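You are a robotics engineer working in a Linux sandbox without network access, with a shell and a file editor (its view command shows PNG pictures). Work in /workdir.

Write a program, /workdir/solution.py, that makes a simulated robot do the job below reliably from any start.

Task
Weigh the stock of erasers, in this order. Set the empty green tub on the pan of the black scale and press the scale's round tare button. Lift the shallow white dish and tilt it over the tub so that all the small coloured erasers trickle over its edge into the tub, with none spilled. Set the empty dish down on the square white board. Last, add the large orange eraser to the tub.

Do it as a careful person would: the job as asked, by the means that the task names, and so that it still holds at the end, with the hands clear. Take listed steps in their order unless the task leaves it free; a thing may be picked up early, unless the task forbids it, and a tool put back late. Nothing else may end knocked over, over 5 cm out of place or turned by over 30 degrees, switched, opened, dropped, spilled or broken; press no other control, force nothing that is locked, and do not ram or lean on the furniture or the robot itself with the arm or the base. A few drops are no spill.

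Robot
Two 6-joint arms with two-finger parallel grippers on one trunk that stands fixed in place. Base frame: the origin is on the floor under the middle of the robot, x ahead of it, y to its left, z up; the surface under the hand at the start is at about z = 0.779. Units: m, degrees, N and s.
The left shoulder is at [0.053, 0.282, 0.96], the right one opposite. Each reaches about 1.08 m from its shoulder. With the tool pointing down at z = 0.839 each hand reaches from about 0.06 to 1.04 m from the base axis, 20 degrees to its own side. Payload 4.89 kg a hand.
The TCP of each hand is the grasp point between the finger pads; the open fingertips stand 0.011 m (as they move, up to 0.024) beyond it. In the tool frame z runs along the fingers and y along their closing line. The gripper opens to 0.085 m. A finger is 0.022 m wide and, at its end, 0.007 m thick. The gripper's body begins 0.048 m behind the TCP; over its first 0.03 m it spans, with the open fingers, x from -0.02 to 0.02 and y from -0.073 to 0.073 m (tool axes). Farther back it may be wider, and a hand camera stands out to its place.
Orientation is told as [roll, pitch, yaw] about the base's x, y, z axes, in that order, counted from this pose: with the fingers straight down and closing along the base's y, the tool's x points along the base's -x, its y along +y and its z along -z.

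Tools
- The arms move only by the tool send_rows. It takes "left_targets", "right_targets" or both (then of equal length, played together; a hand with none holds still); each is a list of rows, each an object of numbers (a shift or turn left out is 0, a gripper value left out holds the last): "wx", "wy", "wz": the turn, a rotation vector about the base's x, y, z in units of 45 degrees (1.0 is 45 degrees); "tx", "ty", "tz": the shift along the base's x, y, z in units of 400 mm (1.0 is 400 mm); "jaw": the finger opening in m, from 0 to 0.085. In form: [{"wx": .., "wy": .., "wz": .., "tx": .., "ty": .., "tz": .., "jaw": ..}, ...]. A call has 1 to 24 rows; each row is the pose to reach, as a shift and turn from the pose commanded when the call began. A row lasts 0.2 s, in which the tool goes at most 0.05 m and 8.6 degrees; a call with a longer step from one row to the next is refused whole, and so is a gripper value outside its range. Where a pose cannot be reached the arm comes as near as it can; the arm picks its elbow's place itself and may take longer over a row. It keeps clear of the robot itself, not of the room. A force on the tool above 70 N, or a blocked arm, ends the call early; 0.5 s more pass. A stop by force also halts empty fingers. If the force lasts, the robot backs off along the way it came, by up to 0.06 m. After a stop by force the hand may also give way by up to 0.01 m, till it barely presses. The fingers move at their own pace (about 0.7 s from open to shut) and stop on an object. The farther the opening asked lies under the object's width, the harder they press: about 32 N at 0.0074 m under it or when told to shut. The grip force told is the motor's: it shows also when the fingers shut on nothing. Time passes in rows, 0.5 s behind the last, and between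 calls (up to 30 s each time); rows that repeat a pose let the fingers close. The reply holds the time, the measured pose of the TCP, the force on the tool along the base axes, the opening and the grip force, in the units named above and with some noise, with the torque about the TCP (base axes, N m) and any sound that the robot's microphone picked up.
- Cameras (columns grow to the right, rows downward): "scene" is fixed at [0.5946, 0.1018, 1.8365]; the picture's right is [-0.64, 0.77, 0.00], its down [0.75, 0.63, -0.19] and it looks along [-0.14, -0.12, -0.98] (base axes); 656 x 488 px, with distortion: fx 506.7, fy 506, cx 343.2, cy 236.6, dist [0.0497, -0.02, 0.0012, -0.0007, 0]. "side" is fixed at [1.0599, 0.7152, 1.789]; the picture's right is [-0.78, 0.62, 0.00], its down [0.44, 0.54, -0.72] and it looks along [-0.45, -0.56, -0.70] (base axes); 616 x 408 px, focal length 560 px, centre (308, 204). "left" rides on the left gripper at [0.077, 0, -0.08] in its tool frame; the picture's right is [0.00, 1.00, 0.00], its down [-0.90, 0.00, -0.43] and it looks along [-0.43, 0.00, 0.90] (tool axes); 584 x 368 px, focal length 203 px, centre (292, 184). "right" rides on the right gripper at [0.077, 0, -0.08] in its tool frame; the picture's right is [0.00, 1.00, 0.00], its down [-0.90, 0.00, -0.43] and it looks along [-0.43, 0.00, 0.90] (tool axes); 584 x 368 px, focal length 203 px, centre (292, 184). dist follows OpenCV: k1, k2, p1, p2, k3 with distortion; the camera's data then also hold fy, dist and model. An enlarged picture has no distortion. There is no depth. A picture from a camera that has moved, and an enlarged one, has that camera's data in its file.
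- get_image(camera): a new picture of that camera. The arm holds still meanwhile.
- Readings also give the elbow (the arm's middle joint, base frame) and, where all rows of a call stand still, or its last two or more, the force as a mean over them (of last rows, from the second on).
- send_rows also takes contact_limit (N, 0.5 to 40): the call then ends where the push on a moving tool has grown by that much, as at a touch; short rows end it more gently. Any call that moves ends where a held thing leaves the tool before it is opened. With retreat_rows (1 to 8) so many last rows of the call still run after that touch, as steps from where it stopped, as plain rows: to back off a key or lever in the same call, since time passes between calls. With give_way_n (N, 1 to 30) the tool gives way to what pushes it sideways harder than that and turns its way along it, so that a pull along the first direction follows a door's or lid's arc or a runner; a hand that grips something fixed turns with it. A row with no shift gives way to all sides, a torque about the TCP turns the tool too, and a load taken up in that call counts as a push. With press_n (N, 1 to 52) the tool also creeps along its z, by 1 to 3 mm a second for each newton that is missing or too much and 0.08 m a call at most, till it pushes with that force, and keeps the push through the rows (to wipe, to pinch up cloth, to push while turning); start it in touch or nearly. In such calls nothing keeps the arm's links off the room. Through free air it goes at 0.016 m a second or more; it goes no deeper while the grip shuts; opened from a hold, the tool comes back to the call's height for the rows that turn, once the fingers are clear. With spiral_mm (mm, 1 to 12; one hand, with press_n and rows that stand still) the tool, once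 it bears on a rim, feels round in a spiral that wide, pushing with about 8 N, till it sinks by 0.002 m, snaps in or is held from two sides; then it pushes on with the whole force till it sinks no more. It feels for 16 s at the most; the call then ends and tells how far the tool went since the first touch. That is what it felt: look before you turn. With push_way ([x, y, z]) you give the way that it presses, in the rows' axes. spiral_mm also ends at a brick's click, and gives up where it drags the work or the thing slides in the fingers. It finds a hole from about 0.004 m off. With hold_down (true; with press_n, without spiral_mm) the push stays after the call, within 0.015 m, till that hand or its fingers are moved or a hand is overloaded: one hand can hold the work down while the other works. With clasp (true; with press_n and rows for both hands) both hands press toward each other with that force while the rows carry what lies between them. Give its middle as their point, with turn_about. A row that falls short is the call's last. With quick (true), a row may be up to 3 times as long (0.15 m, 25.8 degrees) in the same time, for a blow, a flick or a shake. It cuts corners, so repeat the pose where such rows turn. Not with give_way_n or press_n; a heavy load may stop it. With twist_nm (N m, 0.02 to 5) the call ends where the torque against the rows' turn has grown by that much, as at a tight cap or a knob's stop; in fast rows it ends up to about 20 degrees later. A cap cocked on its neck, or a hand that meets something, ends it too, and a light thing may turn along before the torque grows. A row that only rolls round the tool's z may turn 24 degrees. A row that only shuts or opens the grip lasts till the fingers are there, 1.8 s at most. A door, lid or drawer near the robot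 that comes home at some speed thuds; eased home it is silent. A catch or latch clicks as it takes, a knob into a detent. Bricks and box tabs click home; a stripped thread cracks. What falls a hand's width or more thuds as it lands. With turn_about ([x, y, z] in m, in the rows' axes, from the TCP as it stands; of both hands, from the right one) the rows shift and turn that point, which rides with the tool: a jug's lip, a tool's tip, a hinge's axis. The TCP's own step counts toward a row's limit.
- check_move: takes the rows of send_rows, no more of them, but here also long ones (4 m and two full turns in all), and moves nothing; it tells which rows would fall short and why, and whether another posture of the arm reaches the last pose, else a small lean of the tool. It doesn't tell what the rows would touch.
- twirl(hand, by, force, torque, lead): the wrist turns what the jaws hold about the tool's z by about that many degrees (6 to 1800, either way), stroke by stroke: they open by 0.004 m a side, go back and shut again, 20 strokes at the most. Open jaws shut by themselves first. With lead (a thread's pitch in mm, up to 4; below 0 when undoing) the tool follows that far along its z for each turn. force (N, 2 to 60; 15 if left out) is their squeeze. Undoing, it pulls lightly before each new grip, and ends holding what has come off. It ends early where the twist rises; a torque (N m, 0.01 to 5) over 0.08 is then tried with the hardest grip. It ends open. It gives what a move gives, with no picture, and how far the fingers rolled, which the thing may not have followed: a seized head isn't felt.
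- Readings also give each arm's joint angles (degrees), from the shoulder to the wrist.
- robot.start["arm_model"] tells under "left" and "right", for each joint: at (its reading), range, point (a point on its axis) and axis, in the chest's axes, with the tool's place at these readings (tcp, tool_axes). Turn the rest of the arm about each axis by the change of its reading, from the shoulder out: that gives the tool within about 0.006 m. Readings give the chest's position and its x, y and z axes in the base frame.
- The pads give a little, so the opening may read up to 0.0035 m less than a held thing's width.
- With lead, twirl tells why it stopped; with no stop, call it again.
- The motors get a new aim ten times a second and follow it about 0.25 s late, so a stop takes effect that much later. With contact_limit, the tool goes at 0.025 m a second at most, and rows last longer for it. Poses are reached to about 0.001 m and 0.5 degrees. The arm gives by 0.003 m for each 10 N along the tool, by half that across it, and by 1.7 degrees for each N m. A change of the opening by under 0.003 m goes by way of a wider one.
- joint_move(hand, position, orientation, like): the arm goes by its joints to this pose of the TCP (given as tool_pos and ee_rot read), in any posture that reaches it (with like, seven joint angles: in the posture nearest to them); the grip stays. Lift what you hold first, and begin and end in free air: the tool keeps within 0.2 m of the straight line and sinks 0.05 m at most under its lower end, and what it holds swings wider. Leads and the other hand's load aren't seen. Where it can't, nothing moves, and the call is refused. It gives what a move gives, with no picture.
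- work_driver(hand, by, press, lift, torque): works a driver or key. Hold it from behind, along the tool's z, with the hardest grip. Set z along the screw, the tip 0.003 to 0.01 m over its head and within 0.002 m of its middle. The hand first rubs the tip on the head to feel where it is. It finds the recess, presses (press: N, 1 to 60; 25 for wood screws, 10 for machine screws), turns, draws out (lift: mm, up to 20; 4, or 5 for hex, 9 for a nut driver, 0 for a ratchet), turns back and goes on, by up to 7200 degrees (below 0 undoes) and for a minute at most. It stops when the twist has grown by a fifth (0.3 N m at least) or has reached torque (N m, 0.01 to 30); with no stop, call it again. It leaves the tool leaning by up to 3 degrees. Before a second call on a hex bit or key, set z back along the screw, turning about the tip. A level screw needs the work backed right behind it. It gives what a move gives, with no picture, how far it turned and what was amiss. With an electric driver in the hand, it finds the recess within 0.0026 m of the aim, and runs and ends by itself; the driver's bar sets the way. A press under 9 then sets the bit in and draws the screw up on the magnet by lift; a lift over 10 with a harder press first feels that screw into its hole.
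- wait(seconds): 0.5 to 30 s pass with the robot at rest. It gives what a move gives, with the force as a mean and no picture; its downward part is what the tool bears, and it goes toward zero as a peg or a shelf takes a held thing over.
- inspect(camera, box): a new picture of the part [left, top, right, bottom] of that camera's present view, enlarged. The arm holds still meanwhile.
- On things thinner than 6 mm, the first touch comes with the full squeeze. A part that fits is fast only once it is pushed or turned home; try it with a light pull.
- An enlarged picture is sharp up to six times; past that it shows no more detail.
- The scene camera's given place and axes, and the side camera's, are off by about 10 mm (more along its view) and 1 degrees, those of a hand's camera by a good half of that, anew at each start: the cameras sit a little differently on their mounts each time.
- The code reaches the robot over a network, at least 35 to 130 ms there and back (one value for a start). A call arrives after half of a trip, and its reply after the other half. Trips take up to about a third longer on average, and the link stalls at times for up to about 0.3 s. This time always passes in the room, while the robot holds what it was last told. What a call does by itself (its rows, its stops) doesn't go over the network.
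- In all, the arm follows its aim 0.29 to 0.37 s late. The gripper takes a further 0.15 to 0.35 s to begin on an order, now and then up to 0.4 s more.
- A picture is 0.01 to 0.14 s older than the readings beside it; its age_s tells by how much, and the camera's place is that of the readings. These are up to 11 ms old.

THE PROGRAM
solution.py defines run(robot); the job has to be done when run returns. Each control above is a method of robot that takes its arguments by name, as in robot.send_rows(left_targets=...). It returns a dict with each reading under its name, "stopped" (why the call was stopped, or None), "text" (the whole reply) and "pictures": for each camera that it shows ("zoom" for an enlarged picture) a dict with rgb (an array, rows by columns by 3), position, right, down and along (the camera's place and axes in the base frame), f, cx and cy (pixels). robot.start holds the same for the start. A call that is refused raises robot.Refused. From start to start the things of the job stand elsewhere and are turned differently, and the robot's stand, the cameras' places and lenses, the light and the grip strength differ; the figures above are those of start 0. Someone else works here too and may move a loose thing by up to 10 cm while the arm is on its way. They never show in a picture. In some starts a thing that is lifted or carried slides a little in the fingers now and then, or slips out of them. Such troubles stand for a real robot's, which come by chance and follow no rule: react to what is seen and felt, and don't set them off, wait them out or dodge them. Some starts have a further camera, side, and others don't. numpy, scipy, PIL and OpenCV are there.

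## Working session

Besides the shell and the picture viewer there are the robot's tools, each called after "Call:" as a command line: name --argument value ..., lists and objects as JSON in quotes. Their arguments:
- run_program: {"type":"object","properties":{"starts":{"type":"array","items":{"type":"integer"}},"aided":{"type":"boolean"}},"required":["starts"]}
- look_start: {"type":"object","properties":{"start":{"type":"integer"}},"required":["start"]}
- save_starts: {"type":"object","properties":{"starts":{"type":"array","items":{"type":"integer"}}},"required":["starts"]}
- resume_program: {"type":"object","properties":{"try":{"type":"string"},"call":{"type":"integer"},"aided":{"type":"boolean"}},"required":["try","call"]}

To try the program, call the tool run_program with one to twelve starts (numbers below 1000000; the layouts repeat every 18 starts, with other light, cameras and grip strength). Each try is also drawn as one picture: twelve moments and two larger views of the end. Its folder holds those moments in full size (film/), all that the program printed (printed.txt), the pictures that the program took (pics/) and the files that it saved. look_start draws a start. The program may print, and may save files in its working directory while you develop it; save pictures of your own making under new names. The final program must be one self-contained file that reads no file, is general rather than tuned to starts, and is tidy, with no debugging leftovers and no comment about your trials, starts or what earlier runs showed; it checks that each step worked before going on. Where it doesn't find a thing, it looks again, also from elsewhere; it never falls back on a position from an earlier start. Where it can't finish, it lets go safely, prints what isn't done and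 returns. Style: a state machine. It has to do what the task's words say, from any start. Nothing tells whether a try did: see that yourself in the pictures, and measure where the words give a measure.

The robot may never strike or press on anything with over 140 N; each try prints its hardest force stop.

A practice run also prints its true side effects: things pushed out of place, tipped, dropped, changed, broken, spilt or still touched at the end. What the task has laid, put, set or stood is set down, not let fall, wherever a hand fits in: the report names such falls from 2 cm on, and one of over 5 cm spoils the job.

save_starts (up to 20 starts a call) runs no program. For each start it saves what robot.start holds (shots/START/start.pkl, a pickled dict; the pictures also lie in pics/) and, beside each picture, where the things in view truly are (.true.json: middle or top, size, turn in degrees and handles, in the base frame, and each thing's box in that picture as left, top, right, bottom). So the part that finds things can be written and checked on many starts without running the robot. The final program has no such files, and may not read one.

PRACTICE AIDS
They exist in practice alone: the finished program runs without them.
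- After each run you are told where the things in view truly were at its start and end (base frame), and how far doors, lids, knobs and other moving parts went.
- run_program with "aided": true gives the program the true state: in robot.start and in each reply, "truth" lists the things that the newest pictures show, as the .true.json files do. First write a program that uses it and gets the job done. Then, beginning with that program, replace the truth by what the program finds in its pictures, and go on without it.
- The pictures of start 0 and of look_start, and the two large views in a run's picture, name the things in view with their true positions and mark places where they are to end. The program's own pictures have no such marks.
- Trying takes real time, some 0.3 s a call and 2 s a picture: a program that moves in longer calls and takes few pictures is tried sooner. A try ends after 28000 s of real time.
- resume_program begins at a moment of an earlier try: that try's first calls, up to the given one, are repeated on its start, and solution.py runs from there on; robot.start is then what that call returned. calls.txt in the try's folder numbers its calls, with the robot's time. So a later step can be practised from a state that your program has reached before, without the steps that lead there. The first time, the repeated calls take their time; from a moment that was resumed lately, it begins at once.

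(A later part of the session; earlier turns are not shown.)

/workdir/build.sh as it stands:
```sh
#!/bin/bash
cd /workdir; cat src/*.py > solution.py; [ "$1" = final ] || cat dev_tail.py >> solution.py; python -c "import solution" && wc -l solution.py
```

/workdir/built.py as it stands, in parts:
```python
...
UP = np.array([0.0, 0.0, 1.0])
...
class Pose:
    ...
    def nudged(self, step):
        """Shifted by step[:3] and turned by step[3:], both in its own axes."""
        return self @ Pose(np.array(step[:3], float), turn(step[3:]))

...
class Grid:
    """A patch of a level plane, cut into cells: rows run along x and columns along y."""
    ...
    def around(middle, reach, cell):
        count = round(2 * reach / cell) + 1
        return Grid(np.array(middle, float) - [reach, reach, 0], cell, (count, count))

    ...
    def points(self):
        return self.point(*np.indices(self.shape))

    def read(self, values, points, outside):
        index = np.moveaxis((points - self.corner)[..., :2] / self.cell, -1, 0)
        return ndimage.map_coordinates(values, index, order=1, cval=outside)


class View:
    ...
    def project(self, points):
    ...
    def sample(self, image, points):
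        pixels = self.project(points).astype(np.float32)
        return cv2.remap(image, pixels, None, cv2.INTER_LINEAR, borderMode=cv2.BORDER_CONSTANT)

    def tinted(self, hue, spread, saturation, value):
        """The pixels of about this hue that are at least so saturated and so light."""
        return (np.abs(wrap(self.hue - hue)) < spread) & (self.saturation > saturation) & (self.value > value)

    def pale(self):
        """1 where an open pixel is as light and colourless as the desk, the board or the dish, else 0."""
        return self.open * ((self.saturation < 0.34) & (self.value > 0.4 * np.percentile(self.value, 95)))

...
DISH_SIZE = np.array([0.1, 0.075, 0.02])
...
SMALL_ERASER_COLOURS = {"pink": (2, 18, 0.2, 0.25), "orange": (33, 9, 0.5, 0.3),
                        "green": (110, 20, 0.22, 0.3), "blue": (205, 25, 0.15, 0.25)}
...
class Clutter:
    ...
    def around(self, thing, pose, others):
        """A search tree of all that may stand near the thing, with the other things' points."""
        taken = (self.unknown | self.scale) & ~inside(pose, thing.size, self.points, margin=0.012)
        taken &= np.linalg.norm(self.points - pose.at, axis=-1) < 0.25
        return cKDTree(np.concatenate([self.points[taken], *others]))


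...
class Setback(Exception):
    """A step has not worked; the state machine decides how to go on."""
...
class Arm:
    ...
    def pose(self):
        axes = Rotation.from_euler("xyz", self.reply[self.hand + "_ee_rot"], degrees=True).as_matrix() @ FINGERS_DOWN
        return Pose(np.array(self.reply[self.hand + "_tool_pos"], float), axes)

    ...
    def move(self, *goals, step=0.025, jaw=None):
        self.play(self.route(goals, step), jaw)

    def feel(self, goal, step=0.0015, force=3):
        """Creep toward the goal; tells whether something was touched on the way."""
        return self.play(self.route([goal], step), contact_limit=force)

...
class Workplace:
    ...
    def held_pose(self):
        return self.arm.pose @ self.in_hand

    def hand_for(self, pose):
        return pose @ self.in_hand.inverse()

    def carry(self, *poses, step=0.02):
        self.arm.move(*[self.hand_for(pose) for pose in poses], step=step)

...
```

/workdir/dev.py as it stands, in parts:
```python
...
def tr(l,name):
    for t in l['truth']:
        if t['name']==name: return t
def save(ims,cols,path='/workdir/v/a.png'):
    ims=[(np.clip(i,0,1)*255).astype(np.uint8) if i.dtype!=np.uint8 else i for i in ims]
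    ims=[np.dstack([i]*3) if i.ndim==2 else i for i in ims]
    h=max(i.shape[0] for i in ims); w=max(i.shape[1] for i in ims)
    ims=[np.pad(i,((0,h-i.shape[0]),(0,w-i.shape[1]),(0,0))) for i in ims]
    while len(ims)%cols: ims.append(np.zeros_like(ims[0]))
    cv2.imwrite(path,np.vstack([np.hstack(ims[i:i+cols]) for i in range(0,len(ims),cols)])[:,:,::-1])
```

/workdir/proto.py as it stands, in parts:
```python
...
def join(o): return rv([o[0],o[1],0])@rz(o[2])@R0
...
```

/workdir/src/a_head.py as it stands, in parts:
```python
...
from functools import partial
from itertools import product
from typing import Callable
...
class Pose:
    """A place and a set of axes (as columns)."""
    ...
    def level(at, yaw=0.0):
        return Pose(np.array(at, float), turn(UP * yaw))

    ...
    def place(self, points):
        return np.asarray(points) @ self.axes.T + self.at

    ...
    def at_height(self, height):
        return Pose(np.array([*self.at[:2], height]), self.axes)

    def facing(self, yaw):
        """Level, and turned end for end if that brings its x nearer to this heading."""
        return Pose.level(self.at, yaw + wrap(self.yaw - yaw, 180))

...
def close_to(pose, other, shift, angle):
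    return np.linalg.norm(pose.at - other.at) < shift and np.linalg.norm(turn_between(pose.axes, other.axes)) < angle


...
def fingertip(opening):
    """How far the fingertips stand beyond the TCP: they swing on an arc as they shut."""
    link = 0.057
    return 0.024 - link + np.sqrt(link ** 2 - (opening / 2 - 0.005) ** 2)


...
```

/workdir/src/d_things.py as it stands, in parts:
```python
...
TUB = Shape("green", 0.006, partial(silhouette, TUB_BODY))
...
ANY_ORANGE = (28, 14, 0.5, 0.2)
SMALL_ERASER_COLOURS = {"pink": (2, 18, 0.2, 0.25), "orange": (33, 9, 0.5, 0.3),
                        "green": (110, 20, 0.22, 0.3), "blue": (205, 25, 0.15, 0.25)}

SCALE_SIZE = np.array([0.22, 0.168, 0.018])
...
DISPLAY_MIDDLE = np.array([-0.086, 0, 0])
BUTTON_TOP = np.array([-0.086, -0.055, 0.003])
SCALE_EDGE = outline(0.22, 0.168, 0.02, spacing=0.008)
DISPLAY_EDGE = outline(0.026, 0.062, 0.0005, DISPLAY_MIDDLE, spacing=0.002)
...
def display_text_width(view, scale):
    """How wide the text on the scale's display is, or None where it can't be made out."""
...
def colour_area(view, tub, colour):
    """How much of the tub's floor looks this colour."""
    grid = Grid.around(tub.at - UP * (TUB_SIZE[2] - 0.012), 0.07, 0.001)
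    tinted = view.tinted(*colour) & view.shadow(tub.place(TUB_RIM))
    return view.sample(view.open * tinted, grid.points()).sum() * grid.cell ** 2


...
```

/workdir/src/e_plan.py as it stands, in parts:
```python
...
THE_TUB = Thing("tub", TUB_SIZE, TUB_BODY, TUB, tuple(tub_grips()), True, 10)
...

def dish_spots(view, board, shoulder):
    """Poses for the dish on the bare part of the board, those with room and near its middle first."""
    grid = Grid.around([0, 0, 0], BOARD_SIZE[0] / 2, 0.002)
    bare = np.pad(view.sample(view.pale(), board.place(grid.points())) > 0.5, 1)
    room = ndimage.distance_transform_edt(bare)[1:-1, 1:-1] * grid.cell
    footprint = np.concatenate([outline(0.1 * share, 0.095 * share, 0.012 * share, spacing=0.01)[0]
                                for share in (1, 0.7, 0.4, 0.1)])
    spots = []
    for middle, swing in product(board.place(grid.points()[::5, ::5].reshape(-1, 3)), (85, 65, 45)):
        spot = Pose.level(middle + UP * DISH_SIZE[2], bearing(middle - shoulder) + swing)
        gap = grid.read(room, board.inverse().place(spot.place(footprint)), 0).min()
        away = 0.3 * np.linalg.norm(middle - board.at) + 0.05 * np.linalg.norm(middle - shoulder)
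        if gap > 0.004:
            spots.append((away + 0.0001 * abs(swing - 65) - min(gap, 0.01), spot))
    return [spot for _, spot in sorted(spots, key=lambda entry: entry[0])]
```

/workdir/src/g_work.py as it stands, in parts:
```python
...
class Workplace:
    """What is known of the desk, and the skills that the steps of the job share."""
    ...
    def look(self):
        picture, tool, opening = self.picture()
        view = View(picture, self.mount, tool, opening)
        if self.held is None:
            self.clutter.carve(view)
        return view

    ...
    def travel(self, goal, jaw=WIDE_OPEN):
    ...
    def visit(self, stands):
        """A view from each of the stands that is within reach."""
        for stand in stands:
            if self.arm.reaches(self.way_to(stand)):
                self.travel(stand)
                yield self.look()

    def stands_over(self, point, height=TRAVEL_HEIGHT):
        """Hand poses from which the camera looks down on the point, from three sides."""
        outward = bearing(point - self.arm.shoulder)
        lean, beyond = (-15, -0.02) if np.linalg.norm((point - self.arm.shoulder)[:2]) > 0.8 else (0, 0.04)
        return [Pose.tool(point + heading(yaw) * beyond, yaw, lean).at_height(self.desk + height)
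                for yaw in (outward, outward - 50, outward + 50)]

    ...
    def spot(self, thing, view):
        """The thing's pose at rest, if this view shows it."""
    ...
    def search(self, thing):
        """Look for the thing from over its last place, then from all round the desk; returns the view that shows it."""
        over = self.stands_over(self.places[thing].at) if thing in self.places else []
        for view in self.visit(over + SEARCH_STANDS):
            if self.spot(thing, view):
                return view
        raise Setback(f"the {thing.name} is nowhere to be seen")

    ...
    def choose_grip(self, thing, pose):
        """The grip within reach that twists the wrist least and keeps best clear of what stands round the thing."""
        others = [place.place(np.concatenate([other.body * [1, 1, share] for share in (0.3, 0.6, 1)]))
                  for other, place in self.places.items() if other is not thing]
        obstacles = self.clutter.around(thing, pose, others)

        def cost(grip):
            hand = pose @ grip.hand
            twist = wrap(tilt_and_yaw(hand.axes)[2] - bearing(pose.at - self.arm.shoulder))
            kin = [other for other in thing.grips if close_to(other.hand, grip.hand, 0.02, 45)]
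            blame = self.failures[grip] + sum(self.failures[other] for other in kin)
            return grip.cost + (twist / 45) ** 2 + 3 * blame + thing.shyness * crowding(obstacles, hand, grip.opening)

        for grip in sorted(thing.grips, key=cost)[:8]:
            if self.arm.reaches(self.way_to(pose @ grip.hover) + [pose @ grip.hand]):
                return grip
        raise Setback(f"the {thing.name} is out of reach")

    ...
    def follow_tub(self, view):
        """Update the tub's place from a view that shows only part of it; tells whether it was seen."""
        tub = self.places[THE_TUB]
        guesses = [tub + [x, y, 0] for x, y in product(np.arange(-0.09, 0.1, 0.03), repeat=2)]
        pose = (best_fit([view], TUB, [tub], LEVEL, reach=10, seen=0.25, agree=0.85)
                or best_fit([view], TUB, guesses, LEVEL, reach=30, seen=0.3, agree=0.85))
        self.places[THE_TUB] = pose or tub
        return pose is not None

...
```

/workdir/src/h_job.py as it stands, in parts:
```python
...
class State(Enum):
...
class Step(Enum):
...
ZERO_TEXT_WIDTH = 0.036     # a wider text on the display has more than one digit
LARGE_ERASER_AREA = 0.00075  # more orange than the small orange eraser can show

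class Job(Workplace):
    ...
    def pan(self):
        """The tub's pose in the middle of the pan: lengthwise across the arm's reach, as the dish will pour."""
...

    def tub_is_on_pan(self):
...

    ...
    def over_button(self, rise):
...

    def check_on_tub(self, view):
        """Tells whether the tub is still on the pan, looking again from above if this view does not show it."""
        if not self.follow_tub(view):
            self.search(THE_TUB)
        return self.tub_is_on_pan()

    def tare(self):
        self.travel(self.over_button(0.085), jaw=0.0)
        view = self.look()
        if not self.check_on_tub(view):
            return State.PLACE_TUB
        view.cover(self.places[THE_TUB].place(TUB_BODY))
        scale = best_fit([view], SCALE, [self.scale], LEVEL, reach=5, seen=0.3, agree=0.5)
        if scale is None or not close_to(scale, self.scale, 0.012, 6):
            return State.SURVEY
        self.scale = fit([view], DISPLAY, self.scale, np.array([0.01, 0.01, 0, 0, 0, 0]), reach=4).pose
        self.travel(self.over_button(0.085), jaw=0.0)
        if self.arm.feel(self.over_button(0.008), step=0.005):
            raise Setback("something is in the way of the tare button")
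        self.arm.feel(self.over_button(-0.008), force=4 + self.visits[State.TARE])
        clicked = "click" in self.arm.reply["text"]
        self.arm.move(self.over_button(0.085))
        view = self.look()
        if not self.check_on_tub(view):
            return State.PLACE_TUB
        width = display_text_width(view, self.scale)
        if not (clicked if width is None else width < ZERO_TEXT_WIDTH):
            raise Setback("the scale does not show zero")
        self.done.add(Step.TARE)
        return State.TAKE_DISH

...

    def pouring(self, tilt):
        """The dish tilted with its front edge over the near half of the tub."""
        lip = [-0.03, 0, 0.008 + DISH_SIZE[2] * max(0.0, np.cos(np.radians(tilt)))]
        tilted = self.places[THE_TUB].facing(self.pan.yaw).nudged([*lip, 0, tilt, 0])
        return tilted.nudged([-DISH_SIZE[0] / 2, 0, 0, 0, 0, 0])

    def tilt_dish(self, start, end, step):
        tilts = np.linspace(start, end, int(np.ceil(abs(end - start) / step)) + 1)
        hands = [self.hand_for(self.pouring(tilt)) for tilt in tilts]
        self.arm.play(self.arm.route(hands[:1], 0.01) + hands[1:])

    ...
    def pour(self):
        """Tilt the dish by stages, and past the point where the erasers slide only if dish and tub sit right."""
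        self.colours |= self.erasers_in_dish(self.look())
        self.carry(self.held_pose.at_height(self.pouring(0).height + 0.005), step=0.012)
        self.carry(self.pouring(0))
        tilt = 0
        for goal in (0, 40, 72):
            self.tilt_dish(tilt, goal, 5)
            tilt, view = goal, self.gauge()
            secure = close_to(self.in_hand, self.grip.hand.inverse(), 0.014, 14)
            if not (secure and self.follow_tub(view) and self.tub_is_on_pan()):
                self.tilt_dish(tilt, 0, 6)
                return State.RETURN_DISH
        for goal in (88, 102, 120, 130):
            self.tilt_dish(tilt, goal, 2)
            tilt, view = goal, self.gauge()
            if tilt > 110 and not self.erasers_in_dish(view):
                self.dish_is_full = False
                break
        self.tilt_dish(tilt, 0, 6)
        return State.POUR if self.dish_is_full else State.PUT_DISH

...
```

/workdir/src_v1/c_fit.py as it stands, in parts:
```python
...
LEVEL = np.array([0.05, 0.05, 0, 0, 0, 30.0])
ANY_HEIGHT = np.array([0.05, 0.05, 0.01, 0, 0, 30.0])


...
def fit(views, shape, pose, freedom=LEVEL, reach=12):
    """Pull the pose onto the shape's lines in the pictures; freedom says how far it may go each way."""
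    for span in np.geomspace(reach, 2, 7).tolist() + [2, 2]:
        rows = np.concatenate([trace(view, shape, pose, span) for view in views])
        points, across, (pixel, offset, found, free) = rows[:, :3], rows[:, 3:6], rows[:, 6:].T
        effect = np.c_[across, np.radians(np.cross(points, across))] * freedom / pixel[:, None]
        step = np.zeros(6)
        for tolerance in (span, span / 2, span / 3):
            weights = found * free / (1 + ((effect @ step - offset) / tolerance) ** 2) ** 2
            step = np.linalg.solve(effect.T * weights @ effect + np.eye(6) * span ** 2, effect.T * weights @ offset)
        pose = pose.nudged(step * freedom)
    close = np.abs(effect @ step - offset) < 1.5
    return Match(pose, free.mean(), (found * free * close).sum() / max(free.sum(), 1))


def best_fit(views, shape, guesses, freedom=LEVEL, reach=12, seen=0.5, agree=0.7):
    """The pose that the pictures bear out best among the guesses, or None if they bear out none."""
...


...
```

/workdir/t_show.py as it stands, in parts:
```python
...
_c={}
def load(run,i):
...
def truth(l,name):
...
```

View /workdir/v/a.png

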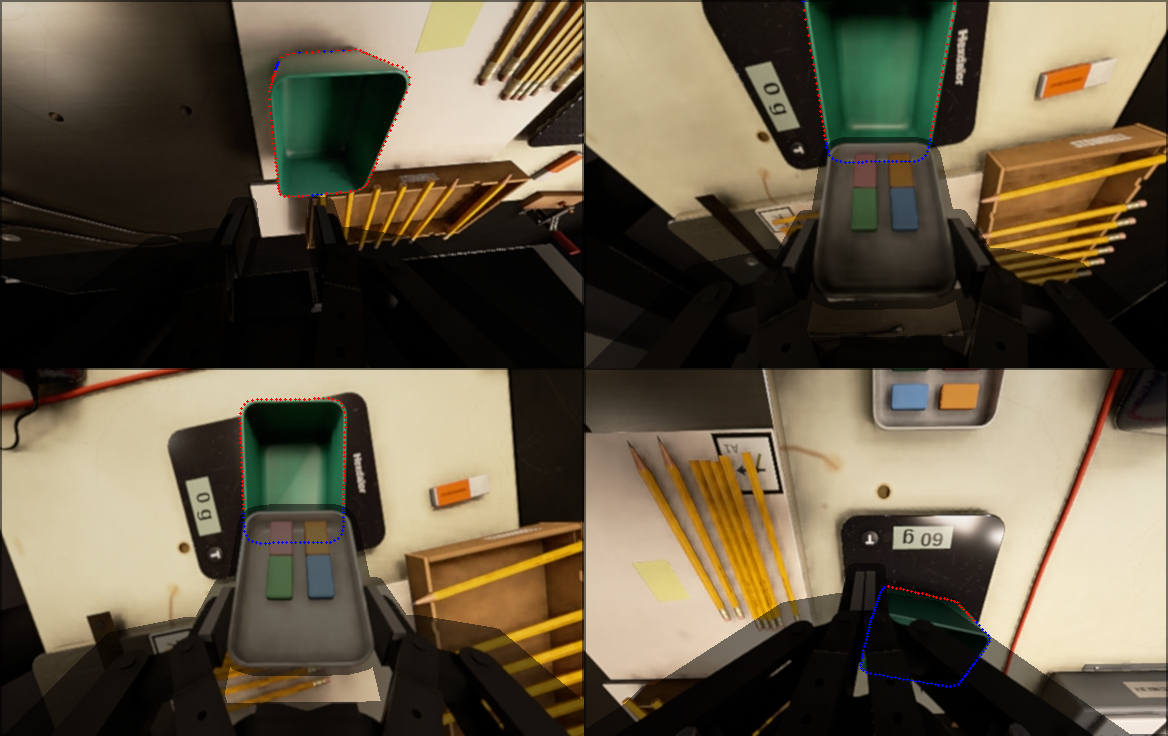

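```bash
cd /workdir && cat > t_in.py <<'E'
from t_show import *
ims=[]
for run in sys.argv[1:]:
    load(run,0); L=_c[run]
    i=[i for i,l in enumerate(L) if l['tag']=='check_tub']
    if not i: continue
    l,v=load(run,i[1]); p=truth(l,'tub')
    g=Grid.around(p.at-UP*0.043,0.06,0.0005); P=g.points()
    rgb=v.sample(v.rgb,P); hue=v.sample(v.hue,P)
    m=v.sample(np.float32(v.tinted(*SMALL_ERASER_COLOURS['green'])),P)
    ims+=[rgb,cv2.applyColorMap(np.uint8(np.clip((hue-80)/100,0,1)*255),cv2.COLORMAP_JET)[...,::-1].copy(),m]
    out=[]
    for t in l['truth']:
        if t['name']=='small block eraser':
            q=np.array(t['centre'])+UP*0.006; x,y=v.project(q).round().astype(int); out.append('h%.0f s%.2f v%.2f'%(v.hue[y,x],v.saturation[y,x],v.value[y,x]))
    print(run,out)
save(ims,6)
E
python t_in.py 008_start14 008_start15 008_start3 008_start4 008_start5 007_start14
```

```text
Traceback (most recent call last):
  File "/workdir/t_in.py", line 4, in <module>
    load(run,0); L=_c[run]
                   ^^
NameError: name '_c' is not defined
```

View /workdir/v/a.png

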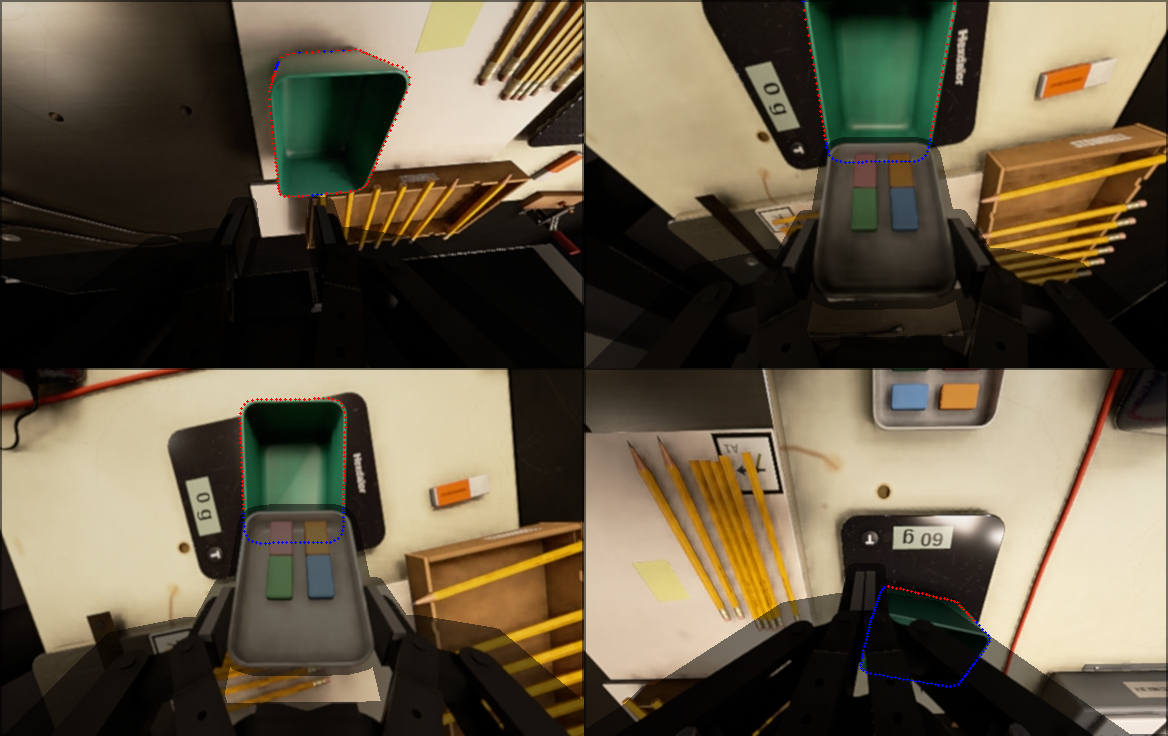

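```bash
cd /workdir && sed -i 's/_c\b/CACHE/g' t_show.py t_in.py && python t_in.py 008_start14 008_start15 008_start3 008_start4 008_start5
```

```text
008_start14 ['h7 s0.42 v0.65', 'h115 s0.39 v0.47', 'h33 s0.78 v0.65', 'h206 s0.39 v0.53']
008_start15 ['h10 s0.45 v0.76', 'h105 s0.41 v0.54', 'h31 s0.77 v0.75', 'h207 s0.31 v0.62']
008_start3 ['h4 s0.41 v0.76', 'h111 s0.40 v0.48', 'h31 s0.73 v0.84', 'h211 s0.38 v0.64']
008_start4 ['h6 s0.41 v0.88', 'h108 s0.38 v0.61', 'h33 s0.71 v0.95', 'h210 s0.35 v0.68']
008_start5 ['h8 s0.45 v0.77', 'h105 s0.41 v0.57', 'h31 s0.77 v0.80', 'h207 s0.32 v0.65']
```

View /workdir/v/a.png

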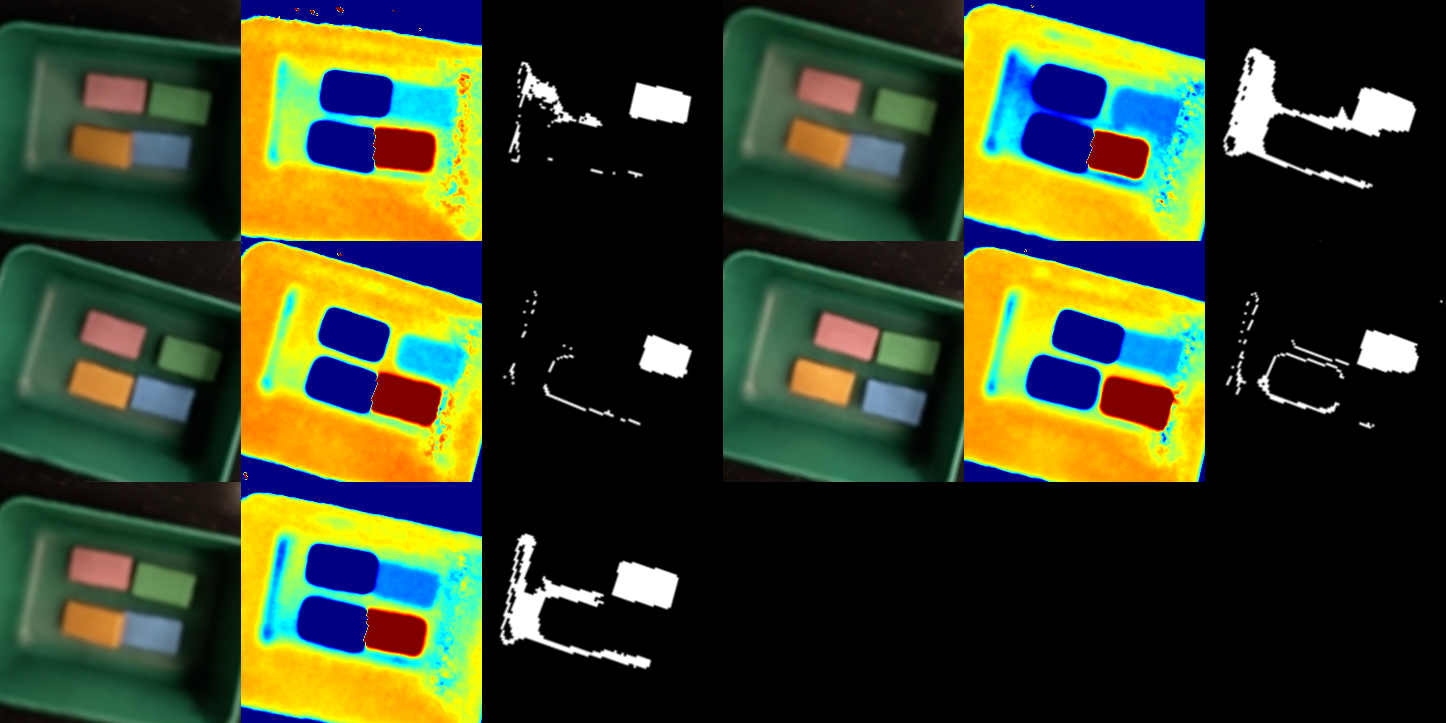

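```bash
cd /workdir && cat > ed.py <<'E'
def sub(path,old,new):
    s=open('/workdir/'+path).read()
    assert s.count(old)==1,(path,s.count(old),old[:60])
    open('/workdir/'+path,'w').write(s.replace(old,new))
E
python - <<'E'
from ed import sub
sub('src/c_fit.py','close = np.abs(effect @ step - offset) < 1.5','close = np.abs(effect @ step - offset) < np.maximum(1.5, 0.0015 / pixel)')
sub('src/d_things.py','"green": (110, 20, 0.22, 0.3)','"green": (110, 20, 0.28, 0.25)')
sub('src/d_things.py','''    return view.sample(view.open * tinted, grid.points()).sum() * grid.cell ** 2''','''    patches = ndimage.binary_opening(view.sample(view.open * tinted, grid.points()) > 0.5, np.ones((6, 6)))
    return patches.sum() * grid.cell ** 2''')
sub('src/g_work.py','''        pose = (best_fit([view], TUB, [tub], LEVEL, reach=10, seen=0.25, agree=0.85)
                or best_fit([view], TUB, guesses, LEVEL, reach=30, seen=0.3, agree=0.85))
        self.places[THE_TUB] = pose or tub
        return pose is not None''','''        pose = (best_fit([view], TUB, [tub], SLIGHTLY, reach=8, seen=0.15, agree=0.8)
                or best_fit([view], TUB, guesses, np.maximum(LEVEL, SLIGHTLY), reach=30, seen=0.3, agree=0.85))
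        if pose is not None and not close_to(pose, tub, 0.007, 5):
            self.places[THE_TUB] = pose.at_height(tub.height).facing(tub.yaw)
        return pose is not None''')
sub('src/c_fit.py','''ANY_HEIGHT = np.array([0.05, 0.05, 0.01, 0, 0, 30.0])''','''ANY_HEIGHT = np.array([0.05, 0.05, 0.01, 0, 0, 30.0])
SLIGHTLY = np.array([0.001, 0.001, 0.001, 0, 0, 1.0])''')
sub('src/g_work.py','sorted(thing.grips, key=cost)[:8]','sorted(thing.grips, key=cost)')
sub('src/e_plan.py','''    bare = np.pad(view.sample(view.pale(), board.place(grid.points())) > 0.5, 1)
    room = ndimage.distance_transform_edt(bare)[1:-1, 1:-1] * grid.cell''','''    pale, white = (view.sample(image, board.place(grid.points())) for image in (view.pale(), view.channels["white"]))
    bare = (pale > 0.5) & (white > np.percentile(white, 65) - 0.14)
    room = ndimage.distance_transform_edt(np.pad(bare, 1))[1:-1, 1:-1] * grid.cell''')
sub('src/h_job.py','''    def check_on_tub(self, view):
        """Tells whether the tub is still on the pan, looking again from above if this view does not show it."""
        if not self.follow_tub(view):
            self.search(THE_TUB)
        return self.tub_is_on_pan()

    def tare(self):
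        self.travel(self.over_button(0.085), jaw=0.0)
        view = self.look()
        if not self.check_on_tub(view):
            return State.PLACE_TUB
''','''    def press_button(self):
        """Press till the button bottoms out, which also tells the scale's exact height; tells whether it clicked."""
        self.travel(self.over_button(0.085), jaw=0.0)
        if self.arm.feel(self.over_button(0.008), step=0.005):
            raise Setback("something is in the way of the tare button")
        touched = self.arm.feel(self.over_button(-0.008), force=4 + self.visits[State.TARE])
        clicked = "click" in self.arm.reply["text"]
        if touched and clicked:
            self.scale = self.scale.at_height(self.arm.pose.height - fingertip(0) - BUTTON_PRESSED)
            self.desk = self.scale.height - SCALE_SIZE[2]
        self.arm.move(self.over_button(0.085))
        return clicked

    def tare(self):
        self.travel(self.over_button(0.085), jaw=0.0)
        view = self.look()
        if not self.follow_tub(view):
            self.search(THE_TUB)
        if not self.tub_is_on_pan():
            return State.PLACE_TUB
''')
sub('src/h_job.py','''        self.travel(self.over_button(0.085), jaw=0.0)
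        if self.arm.feel(self.over_button(0.008), step=0.005):
            raise Setback("something is in the way of the tare button")
        self.arm.feel(self.over_button(-0.008), force=4 + self.visits[State.TARE])
        clicked = "click" in self.arm.reply["text"]
        self.arm.move(self.over_button(0.085))
        view = self.look()
        if not self.check_on_tub(view):
            return State.PLACE_TUB
        width = display_text_width(view, self.scale)
''','''        clicked = self.press_button()
        width = display_text_width(self.look(), self.scale)
        self.search(THE_TUB)
        if not self.tub_is_on_pan():
            return State.PLACE_TUB
''')
sub('src/d_things.py','''BUTTON_TOP = np.array([-0.086, -0.055, 0.003])''','''BUTTON_TOP = np.array([-0.086, -0.055, 0.003])
BUTTON_PRESSED = 0.0008     # the height of a fingertip that holds the button down''')
sub('src/h_job.py','''        self.search(THE_TUB)
        if not self.tub_is_on_pan():
            return State.PLACE_TUB
        seen, orange = set(), 0.0
        for view in self.visit(self.stands_over(self.places[THE_TUB].at)):
            tub = self.spot(THE_TUB, view) or self.places[THE_TUB]
            seen |= {name for name, colour in SMALL_ERASER_COLOURS.items() if colour_area(view, tub, colour) > 0.00005}
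            orange = max(orange, colour_area(view, tub, ANY_ORANGE))
            if seen >= self.colours:
                self.done.add(Step.POUR)
            if self.visits[State.ADD_ERASER] and orange > LARGE_ERASER_AREA:
                self.done.add(Step.ERASER)
''','''        first = self.search(THE_TUB)
        if not self.tub_is_on_pan():
            return State.PLACE_TUB
        tub, seen = self.places[THE_TUB], set()
        for view in chain([first], self.visit(self.stands_over(tub.at)[1:])):
            seen |= {name for name, colour in SMALL_ERASER_COLOURS.items() if colour_area(view, tub, colour) > 0.00006}
            if seen >= self.colours:
                self.done.add(Step.POUR)
            if self.visits[State.ADD_ERASER] and colour_area(view, tub, ANY_ORANGE) > LARGE_ERASER_AREA:
                self.done.add(Step.ERASER)
''')
sub('src/a_head.py','from itertools import product','from itertools import chain, product')
sub('src/h_job.py','LARGE_ERASER_AREA = 0.00075  # more','LARGE_ERASER_AREA = 0.0008  # more')
E
cat > t_x.py <<'E'
from t_show import *
import S
ims=[]
for run in ['008_start14','008_start15','008_start3','008_start4','008_start5','008_start16']:
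    load(run,0); L=CACHE[run]; out=[]
    for i,l in enumerate(L):
        if l['tag']=='check_tub':
            l,v=load(run,i); p=truth(l,'tub')
            if p: out.append([round(colour_area(v,p,c)*1e6) for c in list(SMALL_ERASER_COLOURS.values())+[ANY_ORANGE]])
    print(run,out[0:1],out[-1:])
    res=[]
    for i,l in enumerate(L[:45]):
        if (l['tag'] in('pour','add_eraser') and l['held']) or l['tag']=='tare':
            l,v=load(run,i); p=truth(l,'tub')
            if p is None: continue
            w=Workplace.__new__(Workplace); r=[]
            for d in ([0.002,-0.002,0.001],[0.045,0,0],[0,0.045,0],[0,-0.045,0]):
                w.places={THE_TUB:p+np.array(d)}; ok=w.follow_tub(v); r.append('%d'%(np.linalg.norm(w.places[THE_TUB].at-p.at)*1000) if ok else '-')
            res.append('%d%s:'%(i,l['tag'][0])+','.join(r))
    print('  ',' '.join(res))
    i=[i for i,l in enumerate(L) if l['tag']=='take_dish'][0]; l,v=load(run,i); b=tr(l,'square work board')
    board=Pose.level(np.array(b['centre'])+UP*0.003,b['yaw']); sp=dish_spots(v,board,np.array([0.053,0.282,0.96])); print('  ',len(sp),sp[0].at-board.at,sp[0].yaw)
E
time python t_x.py
```

```text
008_start14 [[504, 520, 533, 469, 520]] [[0, 835, 469, 374, 1225]]
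   11t:3,3,3,3 12t:3,4,4,4 16p:-,-,-,- 17p:3,6,6,6 18p:3,0,0,0 19p:3,2,6,6 20p:3,3,0,0 21p:3,10,2,2 22p:3,0,0,0 29a:-,-,-,- 30a:3,0,0,0
   142 [ 0.0387 -0.0668  0.02  ] 35.147557536267676
008_start15 [[502, 530, 571, 446, 533]] [[0, 652, 82, 450, 1555]]
   11t:3,8,-,- 12t:3,2,2,2 16p:-,-,-,- 17p:3,1,1,1 18p:3,1,1,1 19p:3,1,0,0 20p:3,2,3,3 21p:3,11,11,11 22p:3,0,0,0 29a:-,-,-,- 30a:3,0,0,0 31a:-,-,-,- 39a:-,-,-,- 40a:3,1,1,1
   158 [ 0.0387 -0.0668  0.02  ] 29.34203390521182
008_start3 [[509, 548, 384, 526, 548]] [[147, 466, 344, 428, 1172]]
   14t:3,-,-,- 15t:3,-,-,- 19p:-,-,-,- 20p:3,1,1,1 21p:3,1,1,1 22p:3,1,1,1 23p:3,1,1,1 24p:3,0,0,0 25p:3,1,1,1 32a:3,-,-,- 33a:3,1,1,1
   158 [ 0.0387 -0.0668  0.02  ] 27.98711545224475
008_start4 [[509, 548, 516, 533, 548]] [[0, 850, 169, 527, 1544]]
   11t:3,1,1,1 12t:3,1,1,1 16p:-,-,-,- 17p:3,0,0,0 18p:3,1,1,1 19p:3,1,6,6 20p:3,1,1,1 21p:3,1,1,1 22p:3,0,0,0 29a:-,-,-,- 30a:3,1,1,1
   156 [ 0.0387 -0.0668  0.02  ] 30.17692921702074
008_start5 [[481, 545, 748, 451, 548]] [[168, 556, 470, 368, 1256]]
   11t:3,2,2,2 12t:3,3,3,3 16p:-,-,-,- 17p:3,2,-,- 18p:3,1,1,1 19p:3,2,8,8 25p:-,-,-,- 26p:3,1,1,2 27p:3,1,1,1 28p:3,2,1,1 29p:3,1,2,2 30p:3,0,0,0 31p:3,1,1,1 32p:3,2,2,2 39a:-,-,-,- 40a:3,0,0,0
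   145 [-0.0011 -0.0775  0.02  ] 9.964987560740504
008_start16 [] []
   11t:3,-,-,- 12t:3,0,0,0 13t:3,-,-,- 14t:3,0,0,0 18p:-,-,-,- 19p:3,2,2,2 20p:3,2,2,2 26p:-,-,-,- 27p:3,1,1,1 28p:3,2,20,20 34p:-,-,-,- 35p:3,1,1,1 36p:3,1,14,14 42p:-,-,-,- 43p:3,1,2,2 44p:3,1,1,1
   156 [ 0.0188 -0.0772  0.02  ] 23.50952296631561
real	3m4.599s
user	3m4.373s
sys	0m0.376s
```

```bash
cd /workdir && python - <<'E'
from ed import sub
sub('src/h_job.py','''        tilt = 0
        for goal in (0, 40, 72):''','''        tilt, tub = 0, self.places[THE_TUB]
        for goal in (0, 36, 72):''')
sub('src/h_job.py','''self.follow_tub(view) and self.tub_is_on_pan()):
                self.tilt_dish(tilt, 0, 6)''','''self.follow_tub(view) and close_to(self.places[THE_TUB], tub, 0.012, 8)):
                self.places[THE_TUB], seen = tub, self.places[THE_TUB]
                self.tilt_dish(tilt, 0, 6)
                self.places[THE_TUB] = seen''')
E
python - <<'E'
# pass the tub's pose explicitly instead of swapping it
from ed import sub
sub('src/h_job.py','''                self.places[THE_TUB], seen = tub, self.places[THE_TUB]
                self.tilt_dish(tilt, 0, 6)
                self.places[THE_TUB] = seen''','''                self.tilt_dish(tub, tilt, 0, 6)''')
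sub('src/h_job.py','''    def pouring(self, tilt):
        """The dish tilted with its front edge over the near half of the tub."""
        lip = [-0.03, 0, 0.008 + DISH_SIZE[2] * max(0.0, np.cos(np.radians(tilt)))]
        tilted = self.places[THE_TUB].facing(self.pan.yaw).nudged([*lip, 0, tilt, 0])
        return tilted.nudged([-DISH_SIZE[0] / 2, 0, 0, 0, 0, 0])

    def tilt_dish(self, start, end, step):''','''    def tilt_dish(self, tub, start, end, step):''')
sub('src/h_job.py','self.hand_for(self.pouring(tilt)) for tilt','self.hand_for(pouring(tub, tilt)) for tilt')
sub('src/h_job.py','''        self.carry(self.held_pose.at_height(self.pouring(0).height + 0.005), step=0.012)
        self.carry(self.pouring(0))
        tilt, tub = 0, self.places[THE_TUB]
''','''        tilt, tub = 0, self.places[THE_TUB].facing(self.pan.yaw)
        self.places[THE_TUB] = tub
        self.carry(self.held_pose.at_height(pouring(tub, 0).height + 0.005), step=0.012)
        self.carry(pouring(tub, 0))
''')
sub('src/h_job.py','self.tilt_dish(tilt, goal, 5)','self.tilt_dish(tub, tilt, goal, 5)')
sub('src/h_job.py','self.tilt_dish(tilt, goal, 2)','self.tilt_dish(tub, tilt, goal, 2)')
sub('src/h_job.py','self.tilt_dish(tilt, 0, 6)','self.tilt_dish(tub, tilt, 0, 6)')
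sub('src/e_plan.py','''def dish_spots(''','''def pouring(tub, tilt):
    """The dish tilted with its front edge just over the near half of the tub."""
    lip = [-0.03, 0, 0.008 + DISH_SIZE[2] * max(0.0, np.cos(np.radians(tilt)))]
    return tub.nudged([*lip, 0, tilt, 0]).nudged([-DISH_SIZE[0] / 2, 0, 0, 0, 0, 0])


def dish_spots(''')
E
./build.sh; python -c "import solution"
```

```text
1294 solution.py
```

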